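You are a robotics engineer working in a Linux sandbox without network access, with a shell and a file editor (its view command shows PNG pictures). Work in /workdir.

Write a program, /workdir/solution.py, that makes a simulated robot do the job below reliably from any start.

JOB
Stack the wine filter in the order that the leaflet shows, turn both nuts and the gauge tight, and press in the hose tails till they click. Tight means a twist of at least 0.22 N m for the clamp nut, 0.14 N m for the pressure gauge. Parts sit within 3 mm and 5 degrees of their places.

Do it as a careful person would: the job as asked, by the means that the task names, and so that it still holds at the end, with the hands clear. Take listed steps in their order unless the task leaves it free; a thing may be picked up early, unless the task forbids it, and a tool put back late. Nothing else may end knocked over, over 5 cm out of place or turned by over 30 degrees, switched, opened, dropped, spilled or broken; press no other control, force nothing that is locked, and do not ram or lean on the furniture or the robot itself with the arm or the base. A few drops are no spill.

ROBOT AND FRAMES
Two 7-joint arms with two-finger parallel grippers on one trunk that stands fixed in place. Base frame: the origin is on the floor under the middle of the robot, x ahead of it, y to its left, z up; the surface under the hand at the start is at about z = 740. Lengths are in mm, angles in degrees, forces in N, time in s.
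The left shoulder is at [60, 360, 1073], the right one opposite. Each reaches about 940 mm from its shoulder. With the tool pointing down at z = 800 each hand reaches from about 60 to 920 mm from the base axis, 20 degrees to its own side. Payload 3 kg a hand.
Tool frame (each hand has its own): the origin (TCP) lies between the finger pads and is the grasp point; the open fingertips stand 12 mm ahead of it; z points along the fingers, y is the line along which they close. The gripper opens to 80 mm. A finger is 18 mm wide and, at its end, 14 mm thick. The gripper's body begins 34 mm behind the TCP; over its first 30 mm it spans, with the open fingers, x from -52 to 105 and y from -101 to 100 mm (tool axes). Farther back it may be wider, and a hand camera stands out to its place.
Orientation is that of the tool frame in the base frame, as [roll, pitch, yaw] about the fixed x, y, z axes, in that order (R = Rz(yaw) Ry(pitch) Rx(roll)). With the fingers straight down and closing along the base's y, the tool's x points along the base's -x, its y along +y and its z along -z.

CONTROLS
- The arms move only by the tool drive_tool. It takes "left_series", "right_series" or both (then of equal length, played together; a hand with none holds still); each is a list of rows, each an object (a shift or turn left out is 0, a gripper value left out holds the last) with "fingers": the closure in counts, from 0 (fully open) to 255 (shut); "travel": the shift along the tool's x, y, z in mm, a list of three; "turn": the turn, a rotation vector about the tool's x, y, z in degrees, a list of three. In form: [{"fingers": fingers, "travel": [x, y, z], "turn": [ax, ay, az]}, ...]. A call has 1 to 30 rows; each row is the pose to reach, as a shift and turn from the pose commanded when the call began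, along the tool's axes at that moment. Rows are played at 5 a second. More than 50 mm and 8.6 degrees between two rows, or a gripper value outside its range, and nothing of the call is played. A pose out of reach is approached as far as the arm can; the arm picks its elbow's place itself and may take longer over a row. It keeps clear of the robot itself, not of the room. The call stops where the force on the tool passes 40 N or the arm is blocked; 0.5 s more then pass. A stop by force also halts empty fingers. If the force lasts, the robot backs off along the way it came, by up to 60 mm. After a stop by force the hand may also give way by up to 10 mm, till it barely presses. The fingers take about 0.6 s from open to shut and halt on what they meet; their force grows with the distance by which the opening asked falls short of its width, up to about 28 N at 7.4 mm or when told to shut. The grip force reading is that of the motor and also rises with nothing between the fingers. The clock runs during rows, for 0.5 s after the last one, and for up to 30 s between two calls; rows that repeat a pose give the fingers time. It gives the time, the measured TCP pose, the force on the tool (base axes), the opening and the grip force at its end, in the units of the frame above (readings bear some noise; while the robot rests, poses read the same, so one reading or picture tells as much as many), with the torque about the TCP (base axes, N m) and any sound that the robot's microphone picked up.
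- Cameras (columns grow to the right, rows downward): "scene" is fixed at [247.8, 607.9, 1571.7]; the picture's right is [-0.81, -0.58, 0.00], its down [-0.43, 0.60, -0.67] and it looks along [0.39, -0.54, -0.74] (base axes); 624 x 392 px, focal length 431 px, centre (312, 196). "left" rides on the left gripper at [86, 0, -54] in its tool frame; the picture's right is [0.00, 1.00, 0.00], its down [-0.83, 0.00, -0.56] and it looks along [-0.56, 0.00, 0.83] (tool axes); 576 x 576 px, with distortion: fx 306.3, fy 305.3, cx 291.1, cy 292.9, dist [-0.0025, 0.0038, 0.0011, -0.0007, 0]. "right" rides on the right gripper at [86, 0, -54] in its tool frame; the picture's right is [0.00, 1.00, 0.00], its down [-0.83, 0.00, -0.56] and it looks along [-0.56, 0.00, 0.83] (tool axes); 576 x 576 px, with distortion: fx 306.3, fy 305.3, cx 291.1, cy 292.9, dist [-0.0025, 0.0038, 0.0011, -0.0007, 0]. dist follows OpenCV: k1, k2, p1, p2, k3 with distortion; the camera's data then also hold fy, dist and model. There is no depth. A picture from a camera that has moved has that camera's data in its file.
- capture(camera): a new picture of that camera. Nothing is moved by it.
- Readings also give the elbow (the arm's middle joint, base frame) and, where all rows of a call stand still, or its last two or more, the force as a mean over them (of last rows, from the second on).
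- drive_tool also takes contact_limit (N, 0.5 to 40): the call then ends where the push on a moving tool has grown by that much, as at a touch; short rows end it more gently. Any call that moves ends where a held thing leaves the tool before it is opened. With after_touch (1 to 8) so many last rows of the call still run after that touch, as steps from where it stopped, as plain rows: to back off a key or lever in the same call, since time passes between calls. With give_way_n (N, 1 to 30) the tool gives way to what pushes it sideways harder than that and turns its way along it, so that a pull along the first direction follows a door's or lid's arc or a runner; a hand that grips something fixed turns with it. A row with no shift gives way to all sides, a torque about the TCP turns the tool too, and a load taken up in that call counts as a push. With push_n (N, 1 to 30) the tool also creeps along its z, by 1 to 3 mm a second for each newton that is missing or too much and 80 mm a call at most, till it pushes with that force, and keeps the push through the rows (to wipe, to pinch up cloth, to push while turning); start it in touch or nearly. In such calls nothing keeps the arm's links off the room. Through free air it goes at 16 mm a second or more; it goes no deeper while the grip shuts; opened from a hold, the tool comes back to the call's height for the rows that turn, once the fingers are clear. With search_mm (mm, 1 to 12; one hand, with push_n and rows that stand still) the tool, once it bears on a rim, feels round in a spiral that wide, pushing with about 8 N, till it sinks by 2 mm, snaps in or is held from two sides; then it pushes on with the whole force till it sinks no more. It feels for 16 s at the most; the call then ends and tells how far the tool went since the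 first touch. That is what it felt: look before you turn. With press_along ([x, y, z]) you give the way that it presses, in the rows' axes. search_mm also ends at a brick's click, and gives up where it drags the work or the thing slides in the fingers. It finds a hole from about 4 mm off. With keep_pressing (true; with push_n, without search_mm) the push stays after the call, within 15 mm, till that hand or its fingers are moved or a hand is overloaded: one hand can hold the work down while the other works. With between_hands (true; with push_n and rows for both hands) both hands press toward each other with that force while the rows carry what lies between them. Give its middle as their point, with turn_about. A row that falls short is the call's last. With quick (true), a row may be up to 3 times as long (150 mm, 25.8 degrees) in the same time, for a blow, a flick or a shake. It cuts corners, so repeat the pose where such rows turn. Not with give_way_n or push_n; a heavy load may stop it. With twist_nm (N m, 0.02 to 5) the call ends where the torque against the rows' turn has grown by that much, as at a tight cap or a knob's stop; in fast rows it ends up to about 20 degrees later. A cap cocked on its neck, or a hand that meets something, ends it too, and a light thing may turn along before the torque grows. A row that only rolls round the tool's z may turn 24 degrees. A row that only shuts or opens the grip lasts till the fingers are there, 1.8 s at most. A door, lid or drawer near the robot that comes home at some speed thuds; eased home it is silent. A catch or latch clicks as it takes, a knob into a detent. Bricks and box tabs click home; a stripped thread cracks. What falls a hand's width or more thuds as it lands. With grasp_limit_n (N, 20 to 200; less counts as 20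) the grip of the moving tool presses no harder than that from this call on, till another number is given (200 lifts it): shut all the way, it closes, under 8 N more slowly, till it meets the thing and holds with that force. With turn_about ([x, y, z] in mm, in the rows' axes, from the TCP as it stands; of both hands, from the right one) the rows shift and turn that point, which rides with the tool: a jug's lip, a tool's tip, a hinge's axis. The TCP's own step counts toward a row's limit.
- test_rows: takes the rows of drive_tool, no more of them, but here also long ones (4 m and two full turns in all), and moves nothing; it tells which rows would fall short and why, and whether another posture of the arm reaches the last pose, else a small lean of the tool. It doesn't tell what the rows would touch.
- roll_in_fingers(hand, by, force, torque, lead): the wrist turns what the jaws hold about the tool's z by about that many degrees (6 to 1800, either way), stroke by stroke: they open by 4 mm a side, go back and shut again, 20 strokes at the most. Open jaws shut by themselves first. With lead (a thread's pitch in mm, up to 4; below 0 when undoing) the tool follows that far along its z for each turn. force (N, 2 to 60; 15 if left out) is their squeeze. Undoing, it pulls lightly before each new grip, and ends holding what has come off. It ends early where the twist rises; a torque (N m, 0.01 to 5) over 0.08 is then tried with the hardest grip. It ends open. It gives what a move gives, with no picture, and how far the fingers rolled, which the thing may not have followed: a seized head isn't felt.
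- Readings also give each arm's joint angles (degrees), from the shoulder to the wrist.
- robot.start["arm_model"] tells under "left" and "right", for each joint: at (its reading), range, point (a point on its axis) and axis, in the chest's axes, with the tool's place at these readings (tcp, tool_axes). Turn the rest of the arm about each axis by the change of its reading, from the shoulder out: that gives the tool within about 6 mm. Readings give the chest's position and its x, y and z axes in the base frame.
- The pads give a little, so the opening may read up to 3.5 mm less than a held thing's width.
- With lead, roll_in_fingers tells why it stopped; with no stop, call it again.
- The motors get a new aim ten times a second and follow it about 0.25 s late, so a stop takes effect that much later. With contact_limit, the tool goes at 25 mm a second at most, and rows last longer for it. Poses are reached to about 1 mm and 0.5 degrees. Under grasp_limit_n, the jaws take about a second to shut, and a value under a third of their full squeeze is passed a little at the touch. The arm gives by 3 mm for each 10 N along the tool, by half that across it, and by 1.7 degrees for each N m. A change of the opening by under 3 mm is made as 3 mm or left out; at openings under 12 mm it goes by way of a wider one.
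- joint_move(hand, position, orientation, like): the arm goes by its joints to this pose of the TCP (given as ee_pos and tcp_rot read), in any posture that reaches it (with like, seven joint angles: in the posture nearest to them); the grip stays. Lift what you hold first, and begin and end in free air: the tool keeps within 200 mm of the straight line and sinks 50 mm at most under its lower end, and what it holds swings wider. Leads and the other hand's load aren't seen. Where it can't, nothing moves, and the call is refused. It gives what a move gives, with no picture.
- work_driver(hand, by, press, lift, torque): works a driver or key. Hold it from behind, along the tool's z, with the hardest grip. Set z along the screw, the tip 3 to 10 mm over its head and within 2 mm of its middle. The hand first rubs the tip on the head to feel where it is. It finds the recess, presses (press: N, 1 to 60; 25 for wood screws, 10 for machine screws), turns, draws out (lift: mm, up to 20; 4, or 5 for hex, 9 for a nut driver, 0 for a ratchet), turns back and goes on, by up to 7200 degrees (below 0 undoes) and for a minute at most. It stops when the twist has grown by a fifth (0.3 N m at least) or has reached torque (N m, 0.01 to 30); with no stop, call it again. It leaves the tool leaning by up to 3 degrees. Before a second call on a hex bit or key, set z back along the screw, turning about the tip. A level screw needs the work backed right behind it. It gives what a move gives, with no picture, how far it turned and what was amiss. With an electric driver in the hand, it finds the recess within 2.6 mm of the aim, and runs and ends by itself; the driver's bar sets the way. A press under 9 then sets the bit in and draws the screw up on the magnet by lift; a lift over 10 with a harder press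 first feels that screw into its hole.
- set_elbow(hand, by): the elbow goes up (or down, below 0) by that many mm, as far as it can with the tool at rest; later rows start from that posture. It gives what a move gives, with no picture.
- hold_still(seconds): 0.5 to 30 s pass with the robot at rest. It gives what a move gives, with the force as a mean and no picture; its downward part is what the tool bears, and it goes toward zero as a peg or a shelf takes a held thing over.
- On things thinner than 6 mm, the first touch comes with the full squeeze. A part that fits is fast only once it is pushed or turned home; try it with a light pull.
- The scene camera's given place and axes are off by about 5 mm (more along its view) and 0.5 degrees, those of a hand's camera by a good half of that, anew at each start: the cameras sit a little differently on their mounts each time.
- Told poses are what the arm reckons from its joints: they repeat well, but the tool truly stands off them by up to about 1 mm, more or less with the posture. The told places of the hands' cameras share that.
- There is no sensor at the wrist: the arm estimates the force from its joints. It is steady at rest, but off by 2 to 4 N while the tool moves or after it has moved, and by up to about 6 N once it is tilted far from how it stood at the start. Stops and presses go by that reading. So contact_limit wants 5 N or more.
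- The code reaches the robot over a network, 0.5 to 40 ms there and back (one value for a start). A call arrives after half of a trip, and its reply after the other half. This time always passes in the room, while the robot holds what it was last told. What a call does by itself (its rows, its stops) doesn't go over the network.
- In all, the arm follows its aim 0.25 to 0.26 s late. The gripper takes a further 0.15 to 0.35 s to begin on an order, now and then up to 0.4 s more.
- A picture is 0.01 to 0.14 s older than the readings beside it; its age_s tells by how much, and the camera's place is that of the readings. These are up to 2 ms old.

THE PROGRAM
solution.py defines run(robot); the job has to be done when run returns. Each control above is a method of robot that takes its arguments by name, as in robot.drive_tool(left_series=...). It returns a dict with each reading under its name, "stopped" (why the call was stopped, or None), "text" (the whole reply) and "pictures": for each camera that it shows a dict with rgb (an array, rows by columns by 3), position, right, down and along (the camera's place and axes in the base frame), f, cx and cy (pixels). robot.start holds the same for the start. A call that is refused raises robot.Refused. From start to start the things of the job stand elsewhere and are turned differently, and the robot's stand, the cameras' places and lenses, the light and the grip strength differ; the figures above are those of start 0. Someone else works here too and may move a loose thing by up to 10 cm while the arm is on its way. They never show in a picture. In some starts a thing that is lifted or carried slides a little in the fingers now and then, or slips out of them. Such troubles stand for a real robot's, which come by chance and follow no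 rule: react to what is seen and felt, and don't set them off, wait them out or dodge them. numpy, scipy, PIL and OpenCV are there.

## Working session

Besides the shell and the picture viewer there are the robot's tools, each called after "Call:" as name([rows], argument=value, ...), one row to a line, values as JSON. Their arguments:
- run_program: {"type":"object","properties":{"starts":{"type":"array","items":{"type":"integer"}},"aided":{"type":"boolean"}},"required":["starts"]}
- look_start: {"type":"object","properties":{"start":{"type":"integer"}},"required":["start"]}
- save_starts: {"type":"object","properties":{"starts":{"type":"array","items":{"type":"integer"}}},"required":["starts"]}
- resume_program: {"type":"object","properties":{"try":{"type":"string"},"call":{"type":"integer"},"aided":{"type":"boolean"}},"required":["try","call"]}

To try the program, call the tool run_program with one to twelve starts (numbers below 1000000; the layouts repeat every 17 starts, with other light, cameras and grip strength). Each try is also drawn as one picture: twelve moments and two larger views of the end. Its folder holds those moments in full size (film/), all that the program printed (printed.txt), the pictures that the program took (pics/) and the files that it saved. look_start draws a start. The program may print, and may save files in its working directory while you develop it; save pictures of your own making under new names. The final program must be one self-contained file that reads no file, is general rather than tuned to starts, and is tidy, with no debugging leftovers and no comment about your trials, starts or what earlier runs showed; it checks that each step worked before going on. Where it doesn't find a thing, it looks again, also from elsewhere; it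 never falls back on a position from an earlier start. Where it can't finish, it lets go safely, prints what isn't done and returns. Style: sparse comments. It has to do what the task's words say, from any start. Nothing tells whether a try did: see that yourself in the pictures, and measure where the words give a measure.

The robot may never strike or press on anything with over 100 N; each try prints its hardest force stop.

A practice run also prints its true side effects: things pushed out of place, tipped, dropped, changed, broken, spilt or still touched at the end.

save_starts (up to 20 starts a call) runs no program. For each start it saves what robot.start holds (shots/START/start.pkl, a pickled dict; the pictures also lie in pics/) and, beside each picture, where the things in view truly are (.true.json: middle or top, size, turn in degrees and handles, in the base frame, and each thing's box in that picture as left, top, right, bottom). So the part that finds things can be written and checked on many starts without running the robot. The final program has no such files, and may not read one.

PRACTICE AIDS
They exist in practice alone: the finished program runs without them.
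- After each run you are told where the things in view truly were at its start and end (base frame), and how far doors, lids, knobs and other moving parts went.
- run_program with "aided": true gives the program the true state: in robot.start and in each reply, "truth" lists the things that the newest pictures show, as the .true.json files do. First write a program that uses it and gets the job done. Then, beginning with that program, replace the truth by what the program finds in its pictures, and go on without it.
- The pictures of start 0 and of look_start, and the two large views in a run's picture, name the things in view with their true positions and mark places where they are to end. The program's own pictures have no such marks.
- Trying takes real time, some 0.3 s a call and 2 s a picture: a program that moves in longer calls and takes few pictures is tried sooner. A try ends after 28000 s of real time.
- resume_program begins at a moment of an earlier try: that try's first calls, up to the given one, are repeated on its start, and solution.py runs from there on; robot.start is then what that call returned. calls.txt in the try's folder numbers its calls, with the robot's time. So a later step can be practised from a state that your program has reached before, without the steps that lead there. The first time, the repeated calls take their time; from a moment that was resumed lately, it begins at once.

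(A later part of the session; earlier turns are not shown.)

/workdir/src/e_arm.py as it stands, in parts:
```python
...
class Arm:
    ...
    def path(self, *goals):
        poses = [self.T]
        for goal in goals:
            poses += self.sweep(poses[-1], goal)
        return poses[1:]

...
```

Call:
run_program(starts=[318,319,320,321,322,323,324,325,326,327,328,329])

```text
start 318: the program ran to its end; ended at 1435 s after 661 calls; force stops 0; side effects: none; picture: runs/036_start318/film.png
truly, at the start (base frame, mm): white filter disc middle [551.0, -235.0, 759.0], turned -90.0 degrees; blue filter plate middle [790.0, 528.0, 747.0], turned -150.0 degrees; white filter disc middle [616.0, -203.0, 759.0], turned -88.0 degrees; yellow filter plate middle [729.0, 212.0, 747.0], turned -94.0 degrees; black filter disc middle [548.0, -301.0, 759.0], turned -91.0 degrees; blue filter plate middle [591.0, 327.0, 747.0], turned -57.0 degrees; brown filter disc middle [544.0, -157.0, 759.0], turned -87.0 degrees; yellow filter plate middle [521.0, 567.0, 747.0], turned 55.0 degrees; brown filter disc middle [620.0, -273.0, 759.0], turned -87.0 degrees; head plate middle [417.0, -148.0, 753.0], turned -69.0 degrees; spacer middle [748.0, -396.0, 748.0], turned 118.0 degrees; spacer middle [566.0, -58.0, 748.0], turned 156.0 degrees; clamp nut middle [903.0, -246.0, 750.0], turned 168.0 degrees; clamp nut middle [838.0, -254.0, 750.0], turned 165.0 degrees; pressure gauge middle [613.0, -407.0, 759.0], turned -86.0 degrees; red hose tail middle [472.0, -361.0, 751.0], turned 174.0 degrees
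truly, at the end (base frame, mm): blue filter plate middle [613.0, 100.0, 779.0], turned 90.0 degrees; yellow filter plate middle [613.0, 100.0, 824.0], turned -90.0 degrees; blue filter plate middle [613.0, 100.0, 809.0], turned -90.0 degrees; yellow filter plate middle [613.0, 100.0, 794.0], turned 90.0 degrees; head plate middle [613.0, 100.0, 845.0], turned -90.0 degrees; spacer middle [613.0, 35.0, 854.0], turned 99.0 degrees; clamp nut middle [613.0, 35.0, 872.0], turned -51.0 degrees; pressure gauge middle [613.0, 100.0, 869.0], turned -83.0 degrees; red hose tail middle [547.0, 152.0, 784.0], turned -156.0 degrees; green hose tail middle [548.0, 48.0, 784.0], turned -100.0 degrees
Setback: the head plate isn't down in its place.
Setback: the green tail doesn't lie as expected.
The filter is assembled.

start 319: the program ran to its end; ended at 1343 s after 624 calls; force stops 1, the hardest at 40 N; side effects: none; picture: runs/036_start319/film.png
truly, at the start (base frame, mm): white filter disc middle [551.0, -235.0, 759.0], turned -90.0 degrees; blue filter plate middle [658.0, 429.0, 747.0], turned -1.0 degrees; white filter disc middle [622.0, -196.0, 759.0], turned -95.0 degrees; yellow filter plate middle [597.0, 265.0, 747.0], turned -7.0 degrees; black filter disc middle [551.0, -305.0, 759.0], turned -90.0 degrees; blue filter plate middle [613.0, 351.0, 747.0], turned 2.0 degrees; brown filter disc middle [549.0, -172.0, 759.0], turned -90.0 degrees; yellow filter plate middle [543.0, 562.0, 747.0], turned 148.0 degrees; brown filter disc middle [614.0, -270.0, 759.0], turned -90.0 degrees; head plate middle [557.0, -58.0, 753.0], turned 3.0 degrees; spacer middle [650.0, -347.0, 751.0], turned -112.0 degrees; spacer middle [458.0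, -215.0, 748.0], turned -90.0 degrees; clamp nut middle [430.0, -67.0, 750.0], turned 157.0 degrees; clamp nut middle [591.0, -447.0, 750.0], turned -5.0 degrees; pressure gauge middle [828.0, -345.0, 759.0], turned 55.0 degrees; red hose tail middle [816.0, -82.0, 751.0], turned -27.0 degrees
truly, at the end (base frame, mm): blue filter plate middle [613.0, 101.0, 779.0], turned -90.0 degrees; yellow filter plate middle [613.0, 101.0, 824.0], turned -90.0 degrees; blue filter plate middle [613.0, 100.0, 809.0], turned -90.0 degrees; yellow filter plate middle [613.0, 100.0, 794.0], turned 90.0 degrees; head plate middle [613.0, 101.0, 845.0], turned 90.0 degrees; spacer middle [613.0, 36.0, 854.0], turned -128.0 degrees; spacer middle [612.0, 166.0, 854.0], turned -14.0 degrees; clamp nut middle [612.0, 165.0, 872.0], turned 164.0 degrees; clamp nut middle [613.0, 35.0, 872.0], turned -54.0 degrees; pressure gauge middle [613.0, 101.0, 869.0], turned 58.0 degrees; red hose tail middle [547.0, 152.0, 784.0], turned 155.0 degrees; green hose tail middle [548.0, 48.0, 784.0], turned 179.0 degrees
The filter is assembled.

start 320: the program ran to its end; ended at 1291 s after 589 calls; force stops 0; side effects: none; picture: runs/036_start320/film.png
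truly, at the start (base frame, mm): white filter disc middle [546.0, -130.0, 759.0], turned -95.0 degrees; blue filter plate middle [639.0, 552.0, 747.0], turned -3.0 degrees; white filter disc middle [614.0, -100.0, 759.0], turned -90.0 degrees; yellow filter plate middle [434.0, 191.0, 747.0], turned 100.0 degrees; black filter disc middle [551.0, -205.0, 759.0], turned -90.0 degrees; blue filter plate middle [692.0, 407.0, 747.0], turned -36.0 degrees; brown filter disc middle [551.0, -65.0, 759.0], turned -90.0 degrees; yellow filter plate middle [704.0, 717.0, 747.0], turned 75.0 degrees; brown filter disc middle [614.0, -170.0, 759.0], turned -90.0 degrees; head plate middle [585.0, 46.0, 753.0], turned -4.0 degrees; spacer middle [460.0, 41.0, 748.0], turned 122.0 degrees; spacer middle [378.0, -221.0, 748.0], turned 159.0 degrees; clamp nut middle [759.0, 147.0, 750.0], turned 149.0 degrees; clamp nut middle [655.0, -273.0, 750.0], turned -81.0 degrees; pressure gauge middle [758.0, -4.0, 759.0], turned -112.0 degrees; red hose tail middle [697.0, 44.0, 751.0], turned 100.0 degrees
truly, at the end (base frame, mm): blue filter plate middle [613.0, 200.0, 809.0], turned -90.0 degrees; yellow filter plate middle [613.0, 201.0, 824.0], turned 90.0 degrees; blue filter plate middle [613.0, 200.0, 779.0], turned -90.0 degrees; yellow filter plate middle [613.0, 200.0, 794.0], turned 90.0 degrees; head plate middle [612.0, 200.0, 845.0], turned 90.0 degrees; spacer middle [613.0, 135.0, 854.0], turned 61.0 degrees; spacer middle [612.0, 266.0, 854.0], turned -126.0 degrees; clamp nut middle [612.0, 265.0, 872.0], turned 53.0 degrees; pressure gauge middle [612.0, 200.0, 869.0], turned -172.0 degrees; red hose tail middle [547.0, 252.0, 784.0], turned -125.0 degrees
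The filter is assembled.

start 321: the program ran to its end; ended at 1438 s after 676 calls; force stops 0; side effects: none; picture: runs/036_start321/film.png
truly, at the start (base frame, mm): white filter disc middle [551.0, -135.0, 759.0], turned -90.0 degrees; blue filter plate middle [551.0, 538.0, 747.0], turned 0.0 degrees; white filter disc middle [614.0, -100.0, 759.0], turned -90.0 degrees; yellow filter plate middle [414.0, 300.0, 747.0], turned -120.0 degrees; black filter disc middle [551.0, -205.0, 759.0], turned -90.0 degrees; blue filter plate middle [574.0, 391.0, 747.0], turned 32.0 degrees; brown filter disc middle [551.0, -65.0, 759.0], turned -90.0 degrees; yellow filter plate middle [447.0, 673.0, 747.0], turned 112.0 degrees; brown filter disc middle [614.0, -170.0, 759.0], turned -90.0 degrees; head plate middle [621.0, 34.0, 753.0], turned -3.0 degrees; spacer middle [481.0, 133.0, 748.0], turned -61.0 degrees; spacer middle [372.0, 145.0, 748.0], turned 147.0 degrees; clamp nut middle [813.0, -189.0, 750.0], turned -83.0 degrees; clamp nut middle [708.0, -299.0, 750.0], turned -122.0 degrees; pressure gauge middle [741.0, 219.0, 759.0], turned 79.0 degrees; red hose tail middle [737.0, 138.0, 751.0], turned -49.0 degrees
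truly, at the end (base frame, mm): blue filter plate middle [613.0, 200.0, 779.0], turned -90.0 degrees; red hose tail middle [547.0, 252.0, 784.0], turned 139.0 degrees; green hose tail middle [547.0, 148.0, 784.0], turned -179.0 degrees
Setback: the left arm was stopped: stopped in row 5 (left hand): the held thing left the tool; the commanded pose is now the measured one.
Setback: the yellow plate has moved.
The filter is assembled.

start 322: the program ran to its end; ended at 1393 s after 643 calls; force stops 0; side effects: none; picture: runs/036_start322/film.png
truly, at the start (base frame, mm): white filter disc middle [551.0, -285.0, 759.0], turned -90.0 degrees; blue filter plate middle [651.0, 517.0, 747.0], turned 147.0 degrees; white filter disc middle [618.0, -243.0, 759.0], turned -96.0 degrees; yellow filter plate middle [638.0, 219.0, 747.0], turned -180.0 degrees; black filter disc middle [551.0, -355.0, 759.0], turned -90.0 degrees; blue filter plate middle [677.0, 320.0, 747.0], turned -17.0 degrees; brown filter disc middle [554.0, -209.0, 759.0], turned -89.0 degrees; yellow filter plate middle [517.0, 385.0, 747.0], turned 93.0 degrees; brown filter disc middle [617.0, -326.0, 759.0], turned -87.0 degrees; head plate middle [615.0, -102.0, 753.0], turned 9.0 degrees; spacer middle [699.0, -497.0, 748.0], turned 129.0 degrees; spacer middle [716.0, 127.0, 748.0], turned -102.0 degrees; clamp nut middle [810.0, -161.0, 750.0], turned 149.0 degrees; clamp nut middle [926.0, -219.0, 750.0], turned -91.0 degrees; pressure gauge middle [773.0, -431.0, 759.0], turned 132.0 degrees; red hose tail middle [817.0, -338.0, 751.0], turned 42.0 degrees
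truly, at the end (base frame, mm): blue filter plate middle [612.0, 50.0, 779.0], turned 90.0 degrees; yellow filter plate middle [613.0, 50.0, 794.0], turned 90.0 degrees; blue filter plate middle [613.0, 50.0, 809.0], turned -90.0 degrees; yellow filter plate middle [613.0, 49.0, 824.0], turned 90.0 degrees; head plate middle [613.0, 50.0, 845.0], turned 90.0 degrees; spacer middle [613.0, 115.0, 854.0], turned 129.0 degrees; spacer middle [613.0, -15.0, 854.0], turned -8.0 degrees; clamp nut middle [613.0, 115.0, 872.0], turned 65.0 degrees; clamp nut middle [613.0, -15.0, 872.0], turned 34.0 degrees; pressure gauge middle [613.0, 50.0, 869.0], turned 133.0 degrees; red hose tail middle [548.0, 102.0, 784.0], turned -125.0 degrees; green hose tail middle [548.0, -2.0, 784.0], turned 178.0 degrees
The filter is assembled.

start 323: the program ran to its end; ended at 1431 s after 669 calls; force stops 0; side effects: none; picture: runs/036_start323/film.png
truly, at the start (base frame, mm): white filter disc middle [601.0, -385.0, 759.0], turned -90.0 degrees; blue filter plate middle [548.0, 311.0, 747.0], turned 15.0 degrees; white filter disc middle [664.0, -350.0, 759.0], turned -90.0 degrees; yellow filter plate middle [762.0, 24.0, 747.0], turned -90.0 degrees; black filter disc middle [601.0, -455.0, 759.0], turned -90.0 degrees; blue filter plate middle [542.0, 131.0, 747.0], turned 38.0 degrees; brown filter disc middle [601.0, -315.0, 759.0], turned -90.0 degrees; yellow filter plate middle [731.0, 376.0, 747.0], turned -104.0 degrees; brown filter disc middle [664.0, -420.0, 759.0], turned -90.0 degrees; head plate middle [796.0, -181.0, 753.0], turned -95.0 degrees; spacer middle [742.0, -420.0, 753.0], turned -162.0 degrees; spacer middle [854.0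, -355.0, 748.0], turned 146.0 degrees; clamp nut middle [616.0, -611.0, 750.0], turned 69.0 degrees; clamp nut middle [508.0, -421.0, 750.0], turned -66.0 degrees; pressure gauge middle [746.0, -517.0, 760.0], turned 180.0 degrees; red hose tail middle [520.0, -287.0, 751.0], turned 16.0 degrees
truly, at the end (base frame, mm): blue filter plate middle [663.0, -49.0, 809.0], turned 90.0 degrees; yellow filter plate middle [663.0, -50.0, 824.0], turned -90.0 degrees; blue filter plate middle [662.0, -49.0, 779.0], turned 90.0 degrees; yellow filter plate middle [663.0, -50.0, 794.0], turned -90.0 degrees; head plate middle [662.0, -50.0, 845.0], turned -90.0 degrees; spacer middle [663.0, 16.0, 854.0], turned -174.0 degrees; spacer middle [663.0, -115.0, 854.0], turned -157.0 degrees; clamp nut middle [663.0, 15.0, 872.0], turned 31.0 degrees; clamp nut middle [663.0, -115.0, 872.0], turned -100.0 degrees; pressure gauge middle [662.0, -50.0, 869.0], turned -8.0 degrees; red hose tail middle [598.0, 2.0, 784.0], turned -99.0 degrees; green hose tail middle [598.0, -101.0, 785.0], turned -114.0 degrees
Setback: the left arm was stopped: stopped in row 4 (left hand): the held thing left the tool; the commanded pose is now the measured one.
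Setback: the right arm was stopped: stopped in row 11 (right hand): the held thing left the tool; the commanded pose is now the measured one.
The filter is assembled.

start 324: the program ran to its end; ended at 1394 s after 604 calls; force stops 0; side effects: none; picture: runs/036_start324/film.png
truly, at the start (base frame, mm): white filter disc middle [551.0, -135.0, 759.0], turned -90.0 degrees; blue filter plate middle [405.0, 272.0, 747.0], turned 82.0 degrees; white filter disc middle [614.0, -100.0, 759.0], turned -90.0 degrees; yellow filter plate middle [682.0, 350.0, 747.0], turned -6.0 degrees; black filter disc middle [547.0, -203.0, 759.0], turned -95.0 degrees; blue filter plate middle [693.0, 482.0, 747.0], turned 93.0 degrees; brown filter disc middle [551.0, -69.0, 759.0], turned -89.0 degrees; yellow filter plate middle [493.0, 444.0, 747.0], turned 38.0 degrees; brown filter disc middle [614.0, -170.0, 759.0], turned -90.0 degrees; head plate middle [445.0, 42.0, 753.0], turned -4.0 degrees; spacer middle [716.0, 273.0, 748.0], turned -46.0 degrees; spacer middle [889.0, -91.0, 748.0], turned -2.0 degrees; clamp nut middle [770.0, 127.0, 750.0], turned -85.0 degrees; clamp nut middle [741.0, 25.0, 750.0], turned -103.0 degrees; pressure gauge middle [710.0, 128.0, 759.0], turned -42.0 degrees; red hose tail middle [604.0, -348.0, 751.0], turned -47.0 degrees
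truly, at the end (base frame, mm): blue filter plate middle [613.0, 201.0, 809.0], turned 90.0 degrees; yellow filter plate middle [613.0, 201.0, 794.0], turned -89.0 degrees; blue filter plate middle [612.0, 201.0, 779.0], turned 90.0 degrees; yellow filter plate middle [613.0, 201.0, 824.0], turned 90.0 degrees; head plate middle [613.0, 201.0, 845.0], turned -90.0 degrees; spacer middle [612.0, 266.0, 854.0], turned 44.0 degrees; spacer middle [613.0, 136.0, 854.0], turned 44.0 degrees; clamp nut middle [612.0, 266.0, 872.0], turned -154.0 degrees; clamp nut middle [613.0, 136.0, 872.0], turned -147.0 degrees; pressure gauge middle [613.0, 201.0, 869.0], turned 79.0 degrees; red hose tail middle [547.0, 253.0, 784.0], turned 172.0 degrees; green hose tail middle [548.0, 149.0, 784.0], turned -142.0 degrees
The filter is assembled.

start 325: the program ran to its end; ended at 1480 s after 650 calls; force stops 0; side effects: none; picture: runs/036_start325/film.png
truly, at the start (base frame, mm): white filter disc middle [601.0, -185.0, 759.0], turned -90.0 degrees; blue filter plate middle [709.0, 541.0, 747.0], turned 162.0 degrees; white filter disc middle [664.0, -150.0, 759.0], turned -90.0 degrees; yellow filter plate middle [783.0, 137.0, 747.0], turned 64.0 degrees; black filter disc middle [601.0, -255.0, 759.0], turned -90.0 degrees; blue filter plate middle [578.0, 340.0, 747.0], turned -158.0 degrees; brown filter disc middle [601.0, -115.0, 759.0], turned -90.0 degrees; yellow filter plate middle [613.0, 692.0, 747.0], turned 172.0 degrees; brown filter disc middle [664.0, -220.0, 759.0], turned -90.0 degrees; head plate middle [597.0, -18.0, 753.0], turned -161.0 degrees; spacer middle [489.0, -251.0, 748.0], turned -34.0 degrees; spacer middle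 [640.0, -372.0, 748.0], turned 55.0 degrees; clamp nut middle [743.0, -85.0, 755.0], turned 126.0 degrees; clamp nut middle [887.0, -151.0, 750.0], turned -43.0 degrees; pressure gauge middle [883.0, -78.0, 759.0], turned 101.0 degrees; red hose tail middle [778.0, -17.0, 751.0], turned 79.0 degrees
truly, at the end (base frame, mm): blue filter plate middle [662.0, 150.0, 779.0], turned 91.0 degrees; yellow filter plate middle [663.0, 151.0, 794.0], turned 90.0 degrees; blue filter plate middle [662.0, 150.0, 809.0], turned 90.0 degrees; yellow filter plate middle [662.0, 150.0, 824.0], turned 90.0 degrees; head plate middle [663.0, 150.0, 845.0], turned -90.0 degrees; spacer middle [662.0, 216.0, 854.0], turned 31.0 degrees; clamp nut middle [662.0, 215.0, 872.0], turned 73.0 degrees; clamp nut middle [663.0, 85.0, 872.0], turned -41.0 degrees; pressure gauge middle [663.0, 150.0, 869.0], turned 169.0 degrees; red hose tail middle [597.0, 202.0, 784.0], turned -129.0 degrees; green hose tail middle [597.0, 98.0, 784.0], turned 101.0 degrees
Setback: the yellow plate has moved.
The filter is assembled.

start 326: the program ran to its end; ended at 1490 s after 666 calls; force stops 0; side effects: none; picture: runs/036_start326/film.png
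truly, at the start (base frame, mm): white filter disc middle [551.0, -235.0, 759.0], turned -90.0 degrees; blue filter plate middle [686.0, 463.0, 747.0], turned 1.0 degrees; white filter disc middle [621.0, -193.0, 759.0], turned -94.0 degrees; yellow filter plate middle [436.0, 287.0, 747.0], turned -103.0 degrees; black filter disc middle [551.0, -305.0, 759.0], turned -90.0 degrees; blue filter plate middle [626.0, 292.0, 747.0], turned -27.0 degrees; brown filter disc middle [555.0, -163.0, 759.0], turned -86.0 degrees; yellow filter plate middle [768.0, 616.0, 747.0], turned -148.0 degrees; brown filter disc middle [621.0, -267.0, 759.0], turned -92.0 degrees; head plate middle [554.0, -52.0, 753.0], turned -8.0 degrees; spacer middle [718.0, 4.0, 748.0], turned 41.0 degrees; spacer middle [331.0, -75.0, 748.0], turned -62.0 degrees; clamp nut middle [839.0, -131.0, 750.0], turned 106.0 degrees; clamp nut middle [447.0, -287.0, 750.0], turned 65.0 degrees; pressure gauge middle [684.0, -350.0, 759.0], turned 1.0 degrees; red hose tail middle [850.0, -278.0, 751.0], turned -137.0 degrees
truly, at the end (base frame, mm): blue filter plate middle [612.0, 100.0, 779.0], turned -90.0 degrees; yellow filter plate middle [613.0, 100.0, 794.0], turned -90.0 degrees; blue filter plate middle [612.0, 100.0, 809.0], turned -90.0 degrees; yellow filter plate middle [613.0, 100.0, 824.0], turned 90.0 degrees; head plate middle [612.0, 100.0, 845.0], turned 90.0 degrees; spacer middle [613.0, 165.0, 854.0], turned 54.0 degrees; spacer middle [612.0, 35.0, 854.0], turned 13.0 degrees; clamp nut middle [613.0, 35.0, 872.0], turned 52.0 degrees; clamp nut middle [613.0, 165.0, 872.0], turned 87.0 degrees; pressure gauge middle [612.0, 100.0, 869.0], turned 88.0 degrees; red hose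 tail middle [547.0, 152.0, 785.0], turned 134.0 degrees; green hose tail middle [547.0, 48.0, 784.0], turned -170.0 degrees
Setback: the gauge has moved.
Setback: the right arm was stopped: stopped in row 6 (right hand): the held thing left the tool; the commanded pose is now the measured one.
The filter is assembled.

start 327: the program ran to its end; ended at 1472 s after 623 calls; force stops 0; side effects: none; picture: runs/036_start327/film.png
truly, at the start (base frame, mm): white filter disc middle [601.0, -285.0, 759.0], turned -90.0 degrees; blue filter plate middle [672.0, 418.0, 747.0], turned 166.0 degrees; white filter disc middle [666.0, -247.0, 759.0], turned -90.0 degrees; yellow filter plate middle [783.0, 258.0, 747.0], turned 106.0 degrees; black filter disc middle [601.0, -355.0, 759.0], turned -90.0 degrees; blue filter plate middle [488.0, 252.0, 747.0], turned 25.0 degrees; brown filter disc middle [601.0, -215.0, 759.0], turned -90.0 degrees; yellow filter plate middle [827.0, 559.0, 747.0], turned -145.0 degrees; brown filter disc middle [668.0, -313.0, 759.0], turned -86.0 degrees; head plate middle [389.0, -112.0, 753.0], turned 74.0 degrees; spacer middle [423.0, -240.0, 748.0], turned -52.0 degrees; spacer middle [759.0, -56.0, 748.0], turned -55.0 degrees; clamp nut middle [805.0, -426.0, 750.0], turned -90.0 degrees; clamp nut middle [698.0, -122.0, 750.0], turned -167.0 degrees; pressure gauge middle [781.0, 69.0, 759.0], turned 101.0 degrees; red hose tail middle [636.0, -421.0, 751.0], turned -13.0 degrees
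truly, at the end (base frame, mm): blue filter plate middle [662.0, 51.0, 779.0], turned 90.0 degrees; yellow filter plate middle [662.0, 52.0, 794.0], turned 90.0 degrees; blue filter plate middle [662.0, 52.0, 809.0], turned 90.0 degrees; yellow filter plate middle [662.0, 52.0, 824.0], turned 90.0 degrees; head plate middle [662.0, 52.0, 845.0], turned 90.0 degrees; spacer middle [662.0, 116.0, 854.0], turned 23.0 degrees; spacer middle [663.0, -13.0, 854.0], turned -129.0 degrees; clamp nut middle [662.0, -13.0, 872.0], turned 178.0 degrees; clamp nut middle [661.0, 117.0, 872.0], turned 100.0 degrees; pressure gauge middle [662.0, 52.0, 869.0], turned -151.0 degrees
Setback: the green tail has moved.
The filter is assembled.

start 328: the program ran to its end; ended at 1317 s after 605 calls; force stops 1, the hardest at 40 N; side effects: none; picture: runs/036_start328/film.png
truly, at the start (base frame, mm): white filter disc middle [600.0, -180.0, 759.0], turned -93.0 degrees; blue filter plate middle [654.0, 489.0, 747.0], turned -19.0 degrees; white filter disc middle [664.0, -150.0, 759.0], turned -90.0 degrees; yellow filter plate middle [806.0, 280.0, 747.0], turned -77.0 degrees; black filter disc middle [594.0, -251.0, 759.0], turned -90.0 degrees; blue filter plate middle [516.0, 356.0, 747.0], turned -15.0 degrees; brown filter disc middle [601.0, -115.0, 759.0], turned -90.0 degrees; yellow filter plate middle [711.0, 698.0, 747.0], turned 35.0 degrees; brown filter disc middle [667.0, -227.0, 759.0], turned -94.0 degrees; head plate middle [788.0, 80.0, 753.0], turned -116.0 degrees; spacer middle [433.0, 25.0, 748.0], turned -19.0 degrees; spacer middle [735.0, -285.0, 753.0], turned 59.0 degrees; clamp nut middle [928.0, -207.0, 750.0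], turned 62.0 degrees; clamp nut middle [829.0, -44.0, 750.0], turned 76.0 degrees; pressure gauge middle [840.0, -118.0, 759.0], turned -172.0 degrees; red hose tail middle [484.0, -194.0, 751.0], turned -31.0 degrees
truly, at the end (base frame, mm): blue filter plate middle [663.0, 150.0, 779.0], turned -90.0 degrees; yellow filter plate middle [663.0, 150.0, 824.0], turned -90.0 degrees; blue filter plate middle [663.0, 150.0, 809.0], turned 90.0 degrees; yellow filter plate middle [663.0, 150.0, 794.0], turned -90.0 degrees; head plate middle [663.0, 151.0, 845.0], turned -90.0 degrees; spacer middle [663.0, 215.0, 854.0], turned 27.0 degrees; spacer middle [663.0, 86.0, 854.0], turned 44.0 degrees; clamp nut middle [663.0, 85.0, 872.0], turned -21.0 degrees; clamp nut middle [663.0, 215.0, 872.0], turned 11.0 degrees
The filter is assembled.

start 329: the program ran to its end; ended at 1555 s after 664 calls; force stops 0; side effects: none; picture: runs/036_start329/film.png
truly, at the start (base frame, mm): white filter disc middle [551.0, -335.0, 759.0], turned -90.0 degrees; blue filter plate middle [502.0, 363.0, 747.0], turned 172.0 degrees; white filter disc middle [614.0, -300.0, 759.0], turned -90.0 degrees; yellow filter plate middle [536.0, 207.0, 747.0], turned -3.0 degrees; black filter disc middle [551.0, -405.0, 759.0], turned -90.0 degrees; blue filter plate middle [697.0, 310.0, 747.0], turned 74.0 degrees; brown filter disc middle [551.0, -265.0, 759.0], turned -90.0 degrees; yellow filter plate middle [571.0, 524.0, 747.0], turned 72.0 degrees; brown filter disc middle [618.0, -376.0, 759.0], turned -82.0 degrees; head plate middle [600.0, -159.0, 753.0], turned 8.0 degrees; spacer middle [745.0, -464.0, 748.0], turned 176.0 degrees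; spacer middle [495.0, -548.0, 748.0], turned -114.0 degrees; clamp nut middle [445.0, -349.0, 750.0], turned 58.0 degrees; clamp nut middle [832.0, -307.0, 750.0], turned -168.0 degrees; pressure gauge middle [721.0, -291.0, 764.0], turned -80.0 degrees; red hose tail middle [716.0, 37.0, 751.0], turned 3.0 degrees
truly, at the end (base frame, mm): blue filter plate middle [613.0, 1.0, 809.0], turned -90.0 degrees; yellow filter plate middle [613.0, 2.0, 794.0], turned -90.0 degrees; blue filter plate middle [613.0, 1.0, 779.0], turned 90.0 degrees; yellow filter plate middle [613.0, 1.0, 824.0], turned 90.0 degrees; head plate middle [612.0, 1.0, 845.0], turned 90.0 degrees; spacer middle [612.0, 67.0, 854.0], turned 116.0 degrees; spacer middle [613.0, -63.0, 854.0], turned -99.0 degrees; clamp nut middle [613.0, -63.0, 872.0], turned 50.0 degrees; clamp nut middle [612.0, 67.0, 872.0], turned 119.0 degrees; pressure gauge middle [612.0, 1.0, 869.0], turned -108.0 degrees; red hose tail middle [547.0, 54.0, 784.0], turned 145.0 degrees; green hose tail middle [547.0, -51.0, 784.0], turned -180.0 degrees
Setback: the blue plate isn't down in its place.
The filter is assembled.
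```

```bash
cd /workdir && ls runs/036_start321 runs/036_start321/film | head -40; head -c 1200 runs/036_start321/calls.txt; echo; tail -n 12 runs/036_start321/calls.txt | cut -c1-260; cat runs/036_start321/printed.txt
```

```text
runs/036_start321:
calls.txt
film
film.png
pics
printed.txt
solution.py

runs/036_start321/film:
00_0s.png
01_38s.png
02_67s.png
03_141s.png
04_208s.png
05_263s.png
06_369s.png
07_459s.png
08_636s.png
09_1097s.png
10_1255s.png
11_1438s.png
1 2.5 s drive_tool
2 4.9 s drive_tool
3 4.9 s capture
4 7.5 s drive_tool
5 7.5 s capture
6 10.3 s drive_tool
7 10.3 s capture
8 12.9 s drive_tool
9 12.9 s capture
10 15.8 s drive_tool
11 18.7 s drive_tool
12 18.8 s capture
13 21.3 s drive_tool
14 21.4 s capture
15 24.1 s drive_tool
16 24.1 s capture
17 26.7 s drive_tool
18 26.7 s capture
19 27.9 s test_rows
20 31.0 s drive_tool
21 31.0 s capture
22 31.1 s test_rows
23 33.9 s drive_tool
24 33.9 s capture
25 34.0 s test_rows
26 38.1 s drive_tool
27 38.2 s capture
28 38.3 s test_rows
29 41.8 s drive_tool
30 41.9 s capture
31 42.0 s test_rows
32 45.1 s drive_tool
33 45.1 s capture
34 49.8 s drive_tool
35 49.8 s test_rows
36 54.8 s drive_tool
37 54.8 s capture
38 54.9 s test_rows
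39 57.4 s drive_tool
40 57.5 s capture
41 57.6 s test_rows
42 60.5 s drive_tool
43 60.5 s capture
44 60.7 s test_rows
45 63.6 s drive_tool
46 63.6 s capture
47 63.8 s test_rows
48 66.7 s drive_tool
49 66.7 s capture
50 97.5 s drive_tool
51 104.4 s drive_tool
52 109.6 s joint_move
53 109.6 s test_rows
54 109.7 s test_rows
55 114.7 s drive_tool
56 114.7 s capture
57 125.3 s drive_tool
58 125.3 s capture
59 126.3 s drive_tool
60 127.2 s drive_tool
61 128.8 s drive
665 1416.0 s drive_tool
666 1418.0 s drive_tool
667 1420.0 s drive_tool
668 1421.9 s drive_tool
669 1423.8 s drive_tool
670 1425.5 s drive_tool
671 1425.7 s test_rows
672 1431.0 s drive_tool
673 1433.0 s drive_tool
674 1433.0 s capture
675 1434.2 s drive_tool
676 1438.2 s drive_tool
Setback: the left arm was stopped: stopped in row 5 (left hand): the held thing left the tool; the commanded pose is now the measured one.
Setback: the yellow plate has moved.
The filter is assembled.
```

View /workdir/runs/036_start321/film.png

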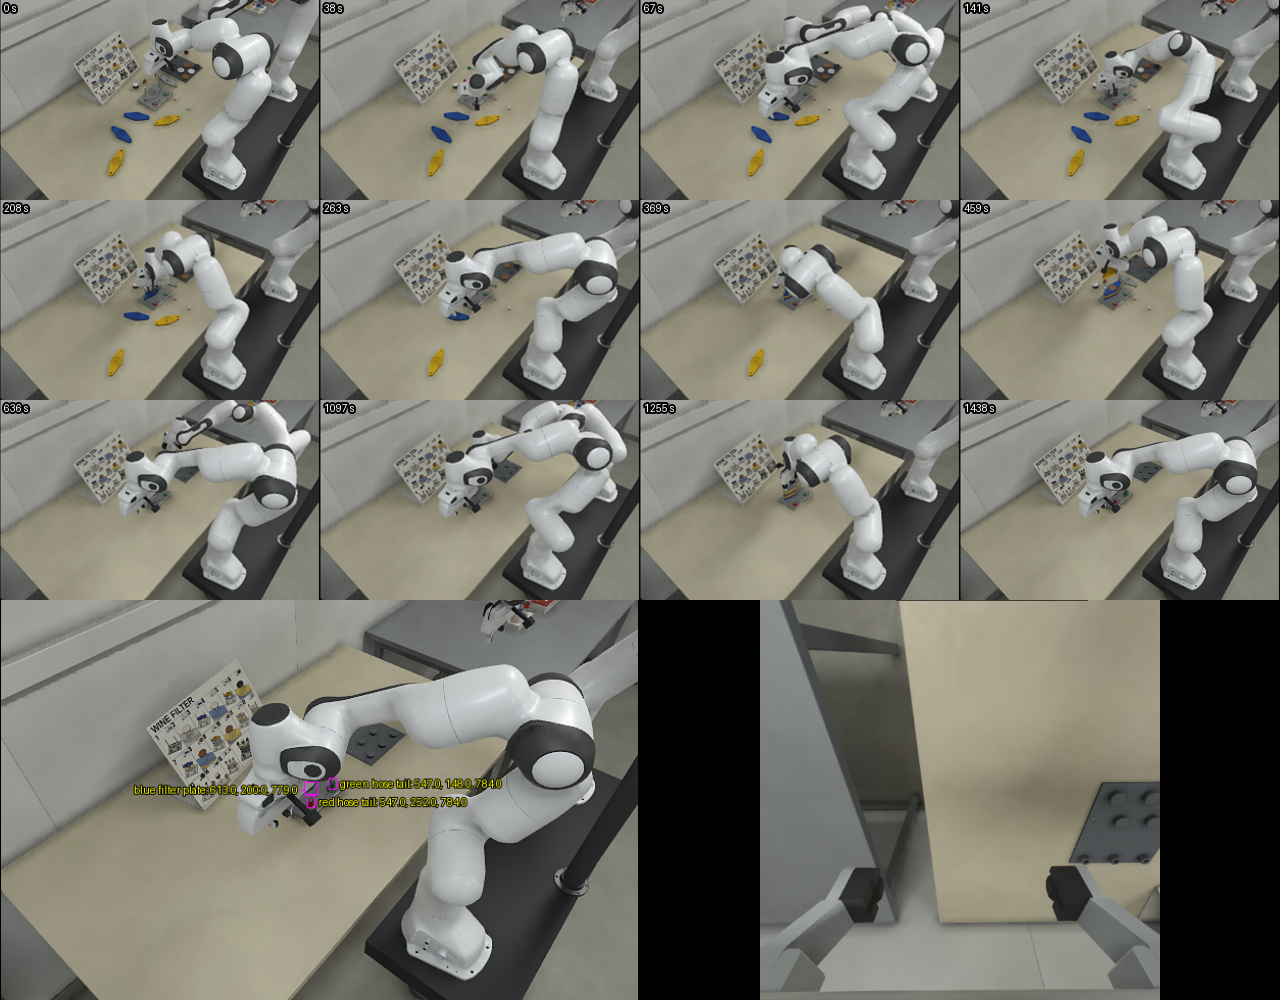

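```bash
cd /workdir && ls runs/036_start321/pics | tail -8; ls runs/036_start321/pics | wc -l; python - <<'EOF'
import glob, json, numpy as np, cv2, os
tiles=[]
for s in range(318,330):
    fs=sorted(glob.glob(f'runs/036_start{s}/pics/*.png')+glob.glob(f'runs/036_start{s}/pics/*.jpg'), key=lambda f:int(os.path.basename(f).split('_')[0]))
    print(s,len(fs),[os.path.basename(f) for f in fs[-3:]])
EOF
```

```text
700_right.json
700_right.png
707_right.json
707_right.png
709_right.json
709_right.png
726_right.json
726_right.png
256
318 124 ['699_left.png', '701_left.png', '712_left.png']
319 116 ['660_right.png', '662_right.png', '674_right.png']
320 116 ['623_right.png', '626_right.png', '637_right.png']
321 128 ['707_right.png', '709_right.png', '726_right.png']
322 116 ['672_right.png', '674_right.png', '694_right.png']
323 128 ['706_right.png', '708_right.png', '722_right.png']
324 116 ['637_left.png', '639_left.png', '654_left.png']
325 126 ['684_right.png', '686_right.png', '701_right.png']
326 129 ['704_left.png', '706_left.png', '717_left.png']
327 117 ['655_right.png', '657_right.png', '672_right.png']
328 113 ['636_right.png', '638_right.png', '654_right.png']
329 123 ['699_right.png', '701_right.png', '717_right.png']
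```

```bash
cd /workdir && python - <<'EOF'
import glob, json, numpy as np, cv2, os
for name,rng in (('a',range(318,324)),('b',range(324,330))):
    tiles=[]
    for s in rng:
        fs=sorted(glob.glob(f'runs/036_start{s}/pics/*.png'), key=lambda f:int(os.path.basename(f).split('_')[0]))
        im=cv2.imread(fs[-1]); cv2.putText(im,str(s),(8,28),0,0.9,(0,0,255),2); tiles.append(im)
    cv2.imwrite(f'view/end036_{name}.png', np.vstack([np.hstack(tiles[:3]),np.hstack(tiles[3:])]))
EOF
```

```text
(no output)
```

View /workdir/view/end036_a.png

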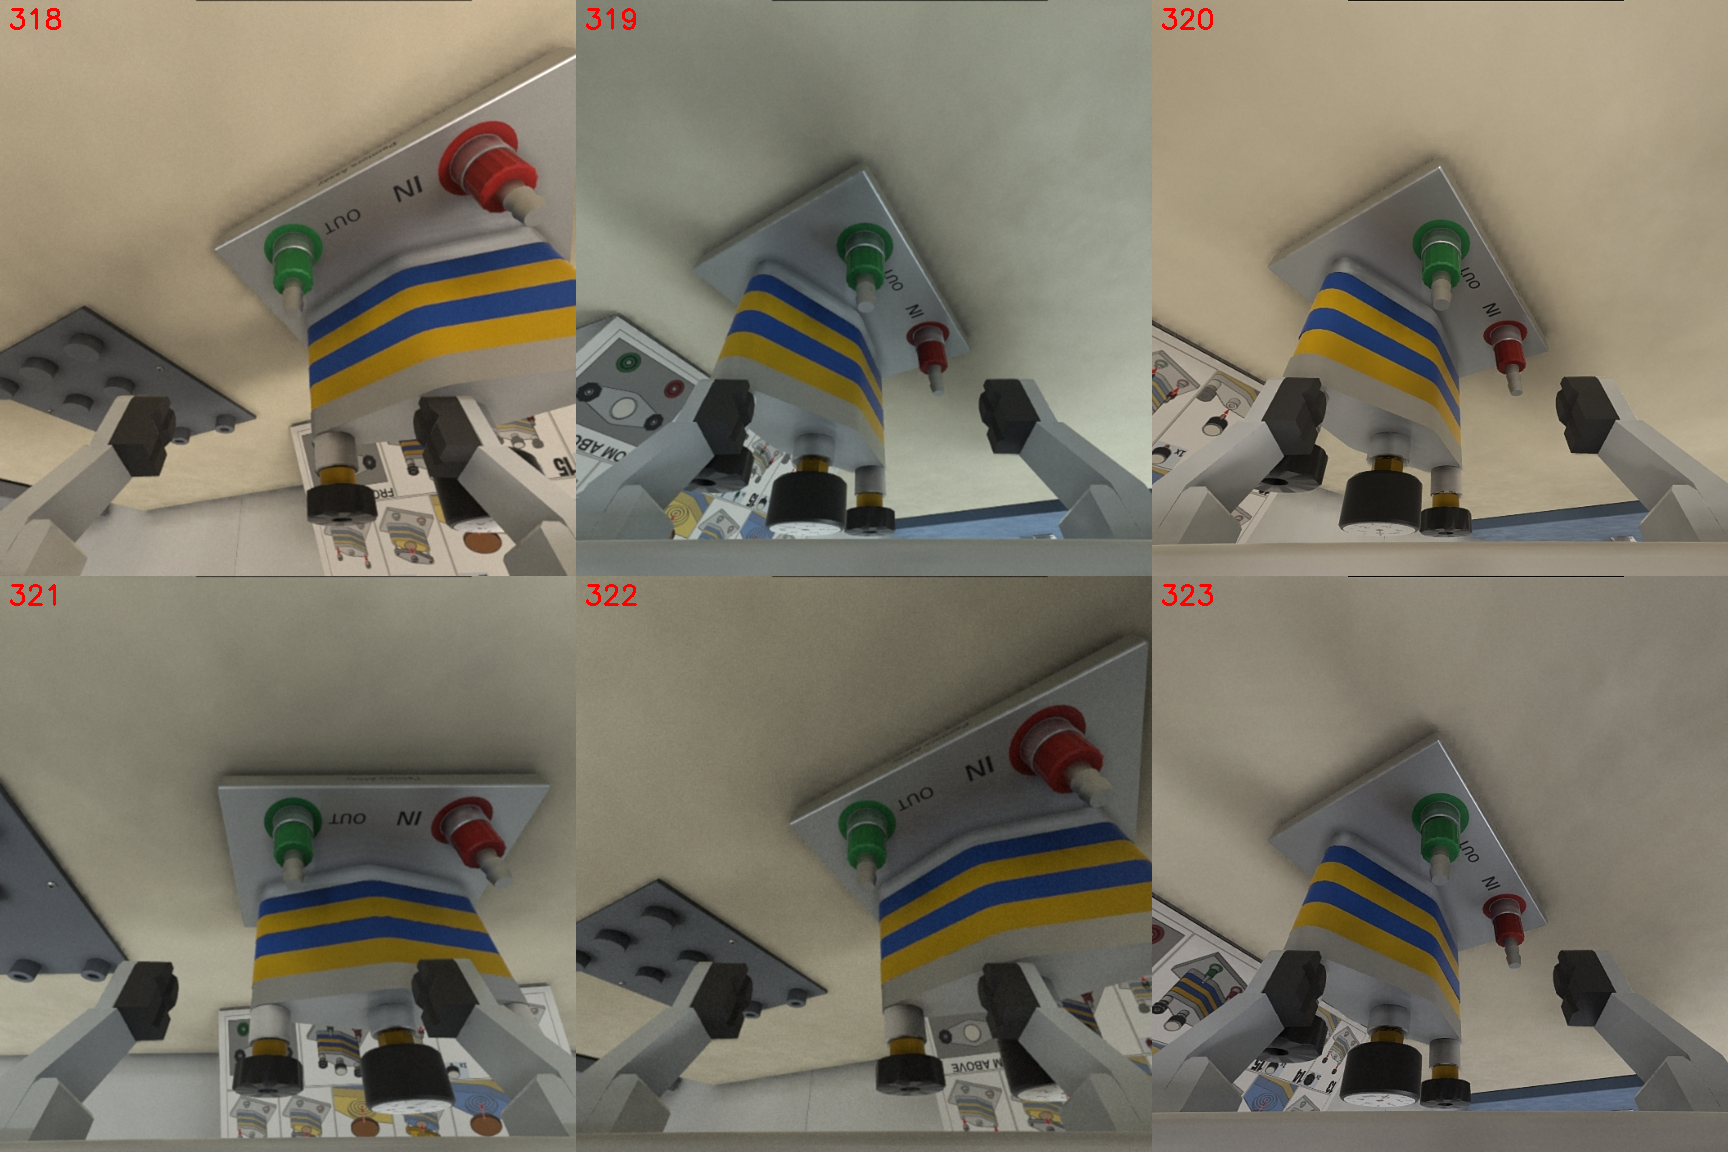

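View /workdir/view/end036_b.png

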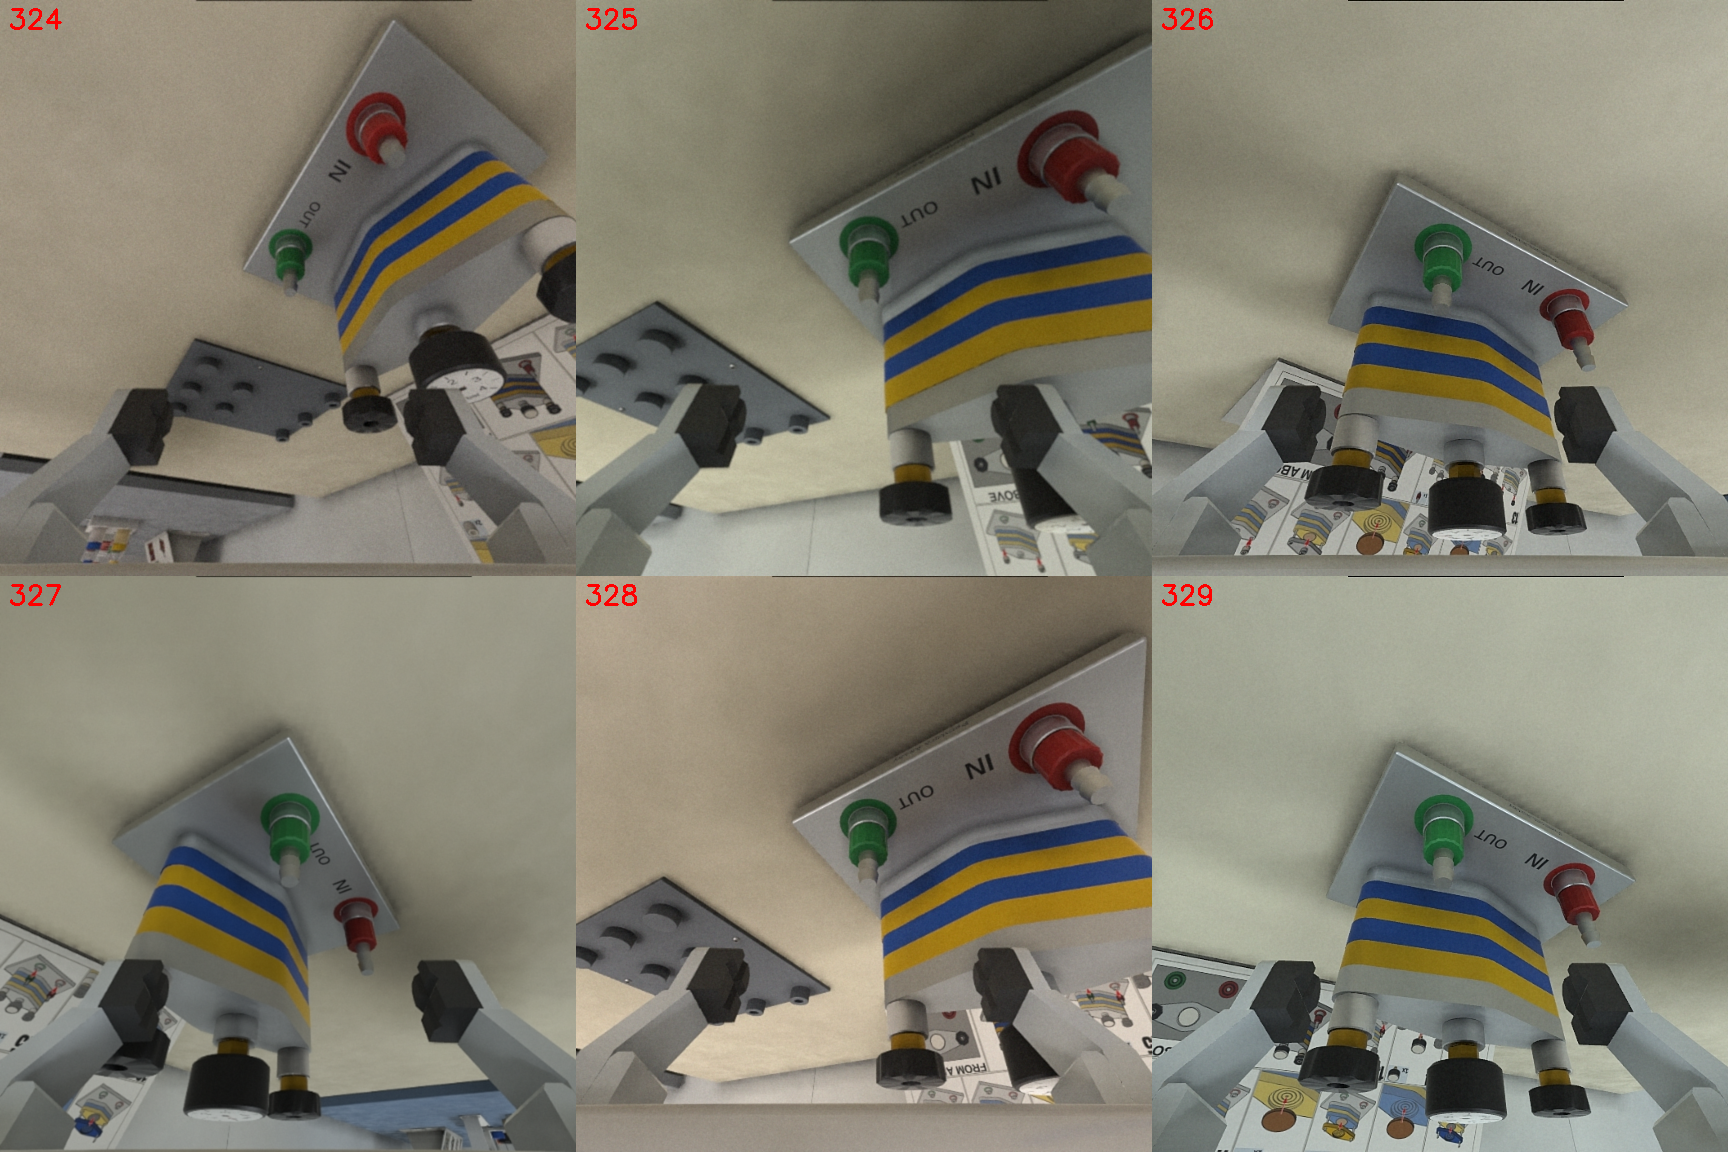

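```bash
cd /workdir && cat runs/036_start321/pics/726_right.json | head -c 900; echo; grep -c . runs/036_start319/calls.txt; awk '{print $4,$5,$6,$7}' runs/036_start319/calls.txt | sort | uniq -c | sort -rn | head -12; ls runs/036_start319/film runs/036_start328/film
```

```text
{"position": [434.5, 147.4, 913.4], "right": [-0.0017, 1.0, -0.0007], "down": [0.7195, 0.0017, 0.6945], "along": [0.6944, 0.0007, -0.7195], "f": 306.3, "cx": 291.1, "cy": 292.9, "fy": 305.3, "dist": [-0.0025, 0.0038, 0.0011, -0.0007, 0], "model": "radial", "age_s": 0.024}
624
    427 drive_tool   
    113 capture   
     68 test_rows   
     13 roll_in_fingers   
      3 joint_move   
runs/036_start319/film:
00_0s.png
01_38s.png
02_70s.png
03_140s.png
04_208s.png
05_260s.png
06_358s.png
07_448s.png
08_665s.png
09_1021s.png
10_1178s.png
11_1343s.png

runs/036_start328/film:
00_0s.png
01_38s.png
02_65s.png
03_139s.png
04_179s.png
05_257s.png
06_328s.png
07_460s.png
08_573s.png
09_973s.png
10_1175s.png
11_1317s.png
```

```bash
cd /workdir && cat > dev/steps036.py <<'EOF'
import glob, json, numpy as np, cv2, os, sys
B={318:(613,100),319:(613,100),320:(613,200),321:(613,200),322:(613,50),323:(663,-50),324:(613,200),325:(663,150),326:(613,100),327:(662,51),328:(663,150),329:(613,1)}
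def load(s):
    fs=sorted(glob.glob(f'runs/036_start{s}/pics/*.png'), key=lambda f:int(os.path.basename(f).split('_')[0]))
    out=[]
    for f in fs:
        j=json.load(open(f[:-4]+'.json'))
        if 'scene' in f: continue
        out.append((f,j))
    return out
def proj(j,P):
    d=np.array(P,float)-j['position']; z=d@np.array(j['along'])
    return np.array([d@np.array(j['right']),d@np.array(j['down'])])/max(z,1)*j['f']+[j['cx'],j['cy']], z
def crop(f,j,P,half,size):
    uv,z=proj(j,P); r=half*j['f']/z
    im=cv2.imread(f); M=np.array([[size/2/r,0,size/2-uv[0]*size/2/r],[0,size/2/r,size/2-uv[1]*size/2/r]])
    t=cv2.warpAffine(im,M,(size,size)); cv2.putText(t,os.path.basename(f).split('_')[0],(2,11),0,0.38,(0,0,255),1); return t
if __name__=='__main__':
    rows=[]
    for s in B:
        L=load(s); P=(*B[s],800)
        def near(j):
            tcp=np.array(j['position'])
            uv,z=proj(j,P)
            return 40<z<330 and 130<uv[0]<450 and 100<uv[1]<420 and np.hypot(*(tcp[:2]-P[:2]))<150
        n=[near(j) for f,j in L]+[False]
        picks=[i for i in range(19,len(L)) if n[i] and not n[i+1]][:14]
        tiles=[crop(*L[i],P,60,110) for i in picks]
        tiles+= [np.zeros((110,110,3),np.uint8)]*(14-len(tiles))
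        lab=np.zeros((110,44,3),np.uint8); cv2.putText(lab,str(s),(2,60),0,0.6,(255,255,255),1)
        rows.append(np.hstack([lab]+tiles))
    cv2.imwrite('view/steps036.png',np.vstack(rows))
EOF
python dev/steps036.py
```

```text
(no output)
```

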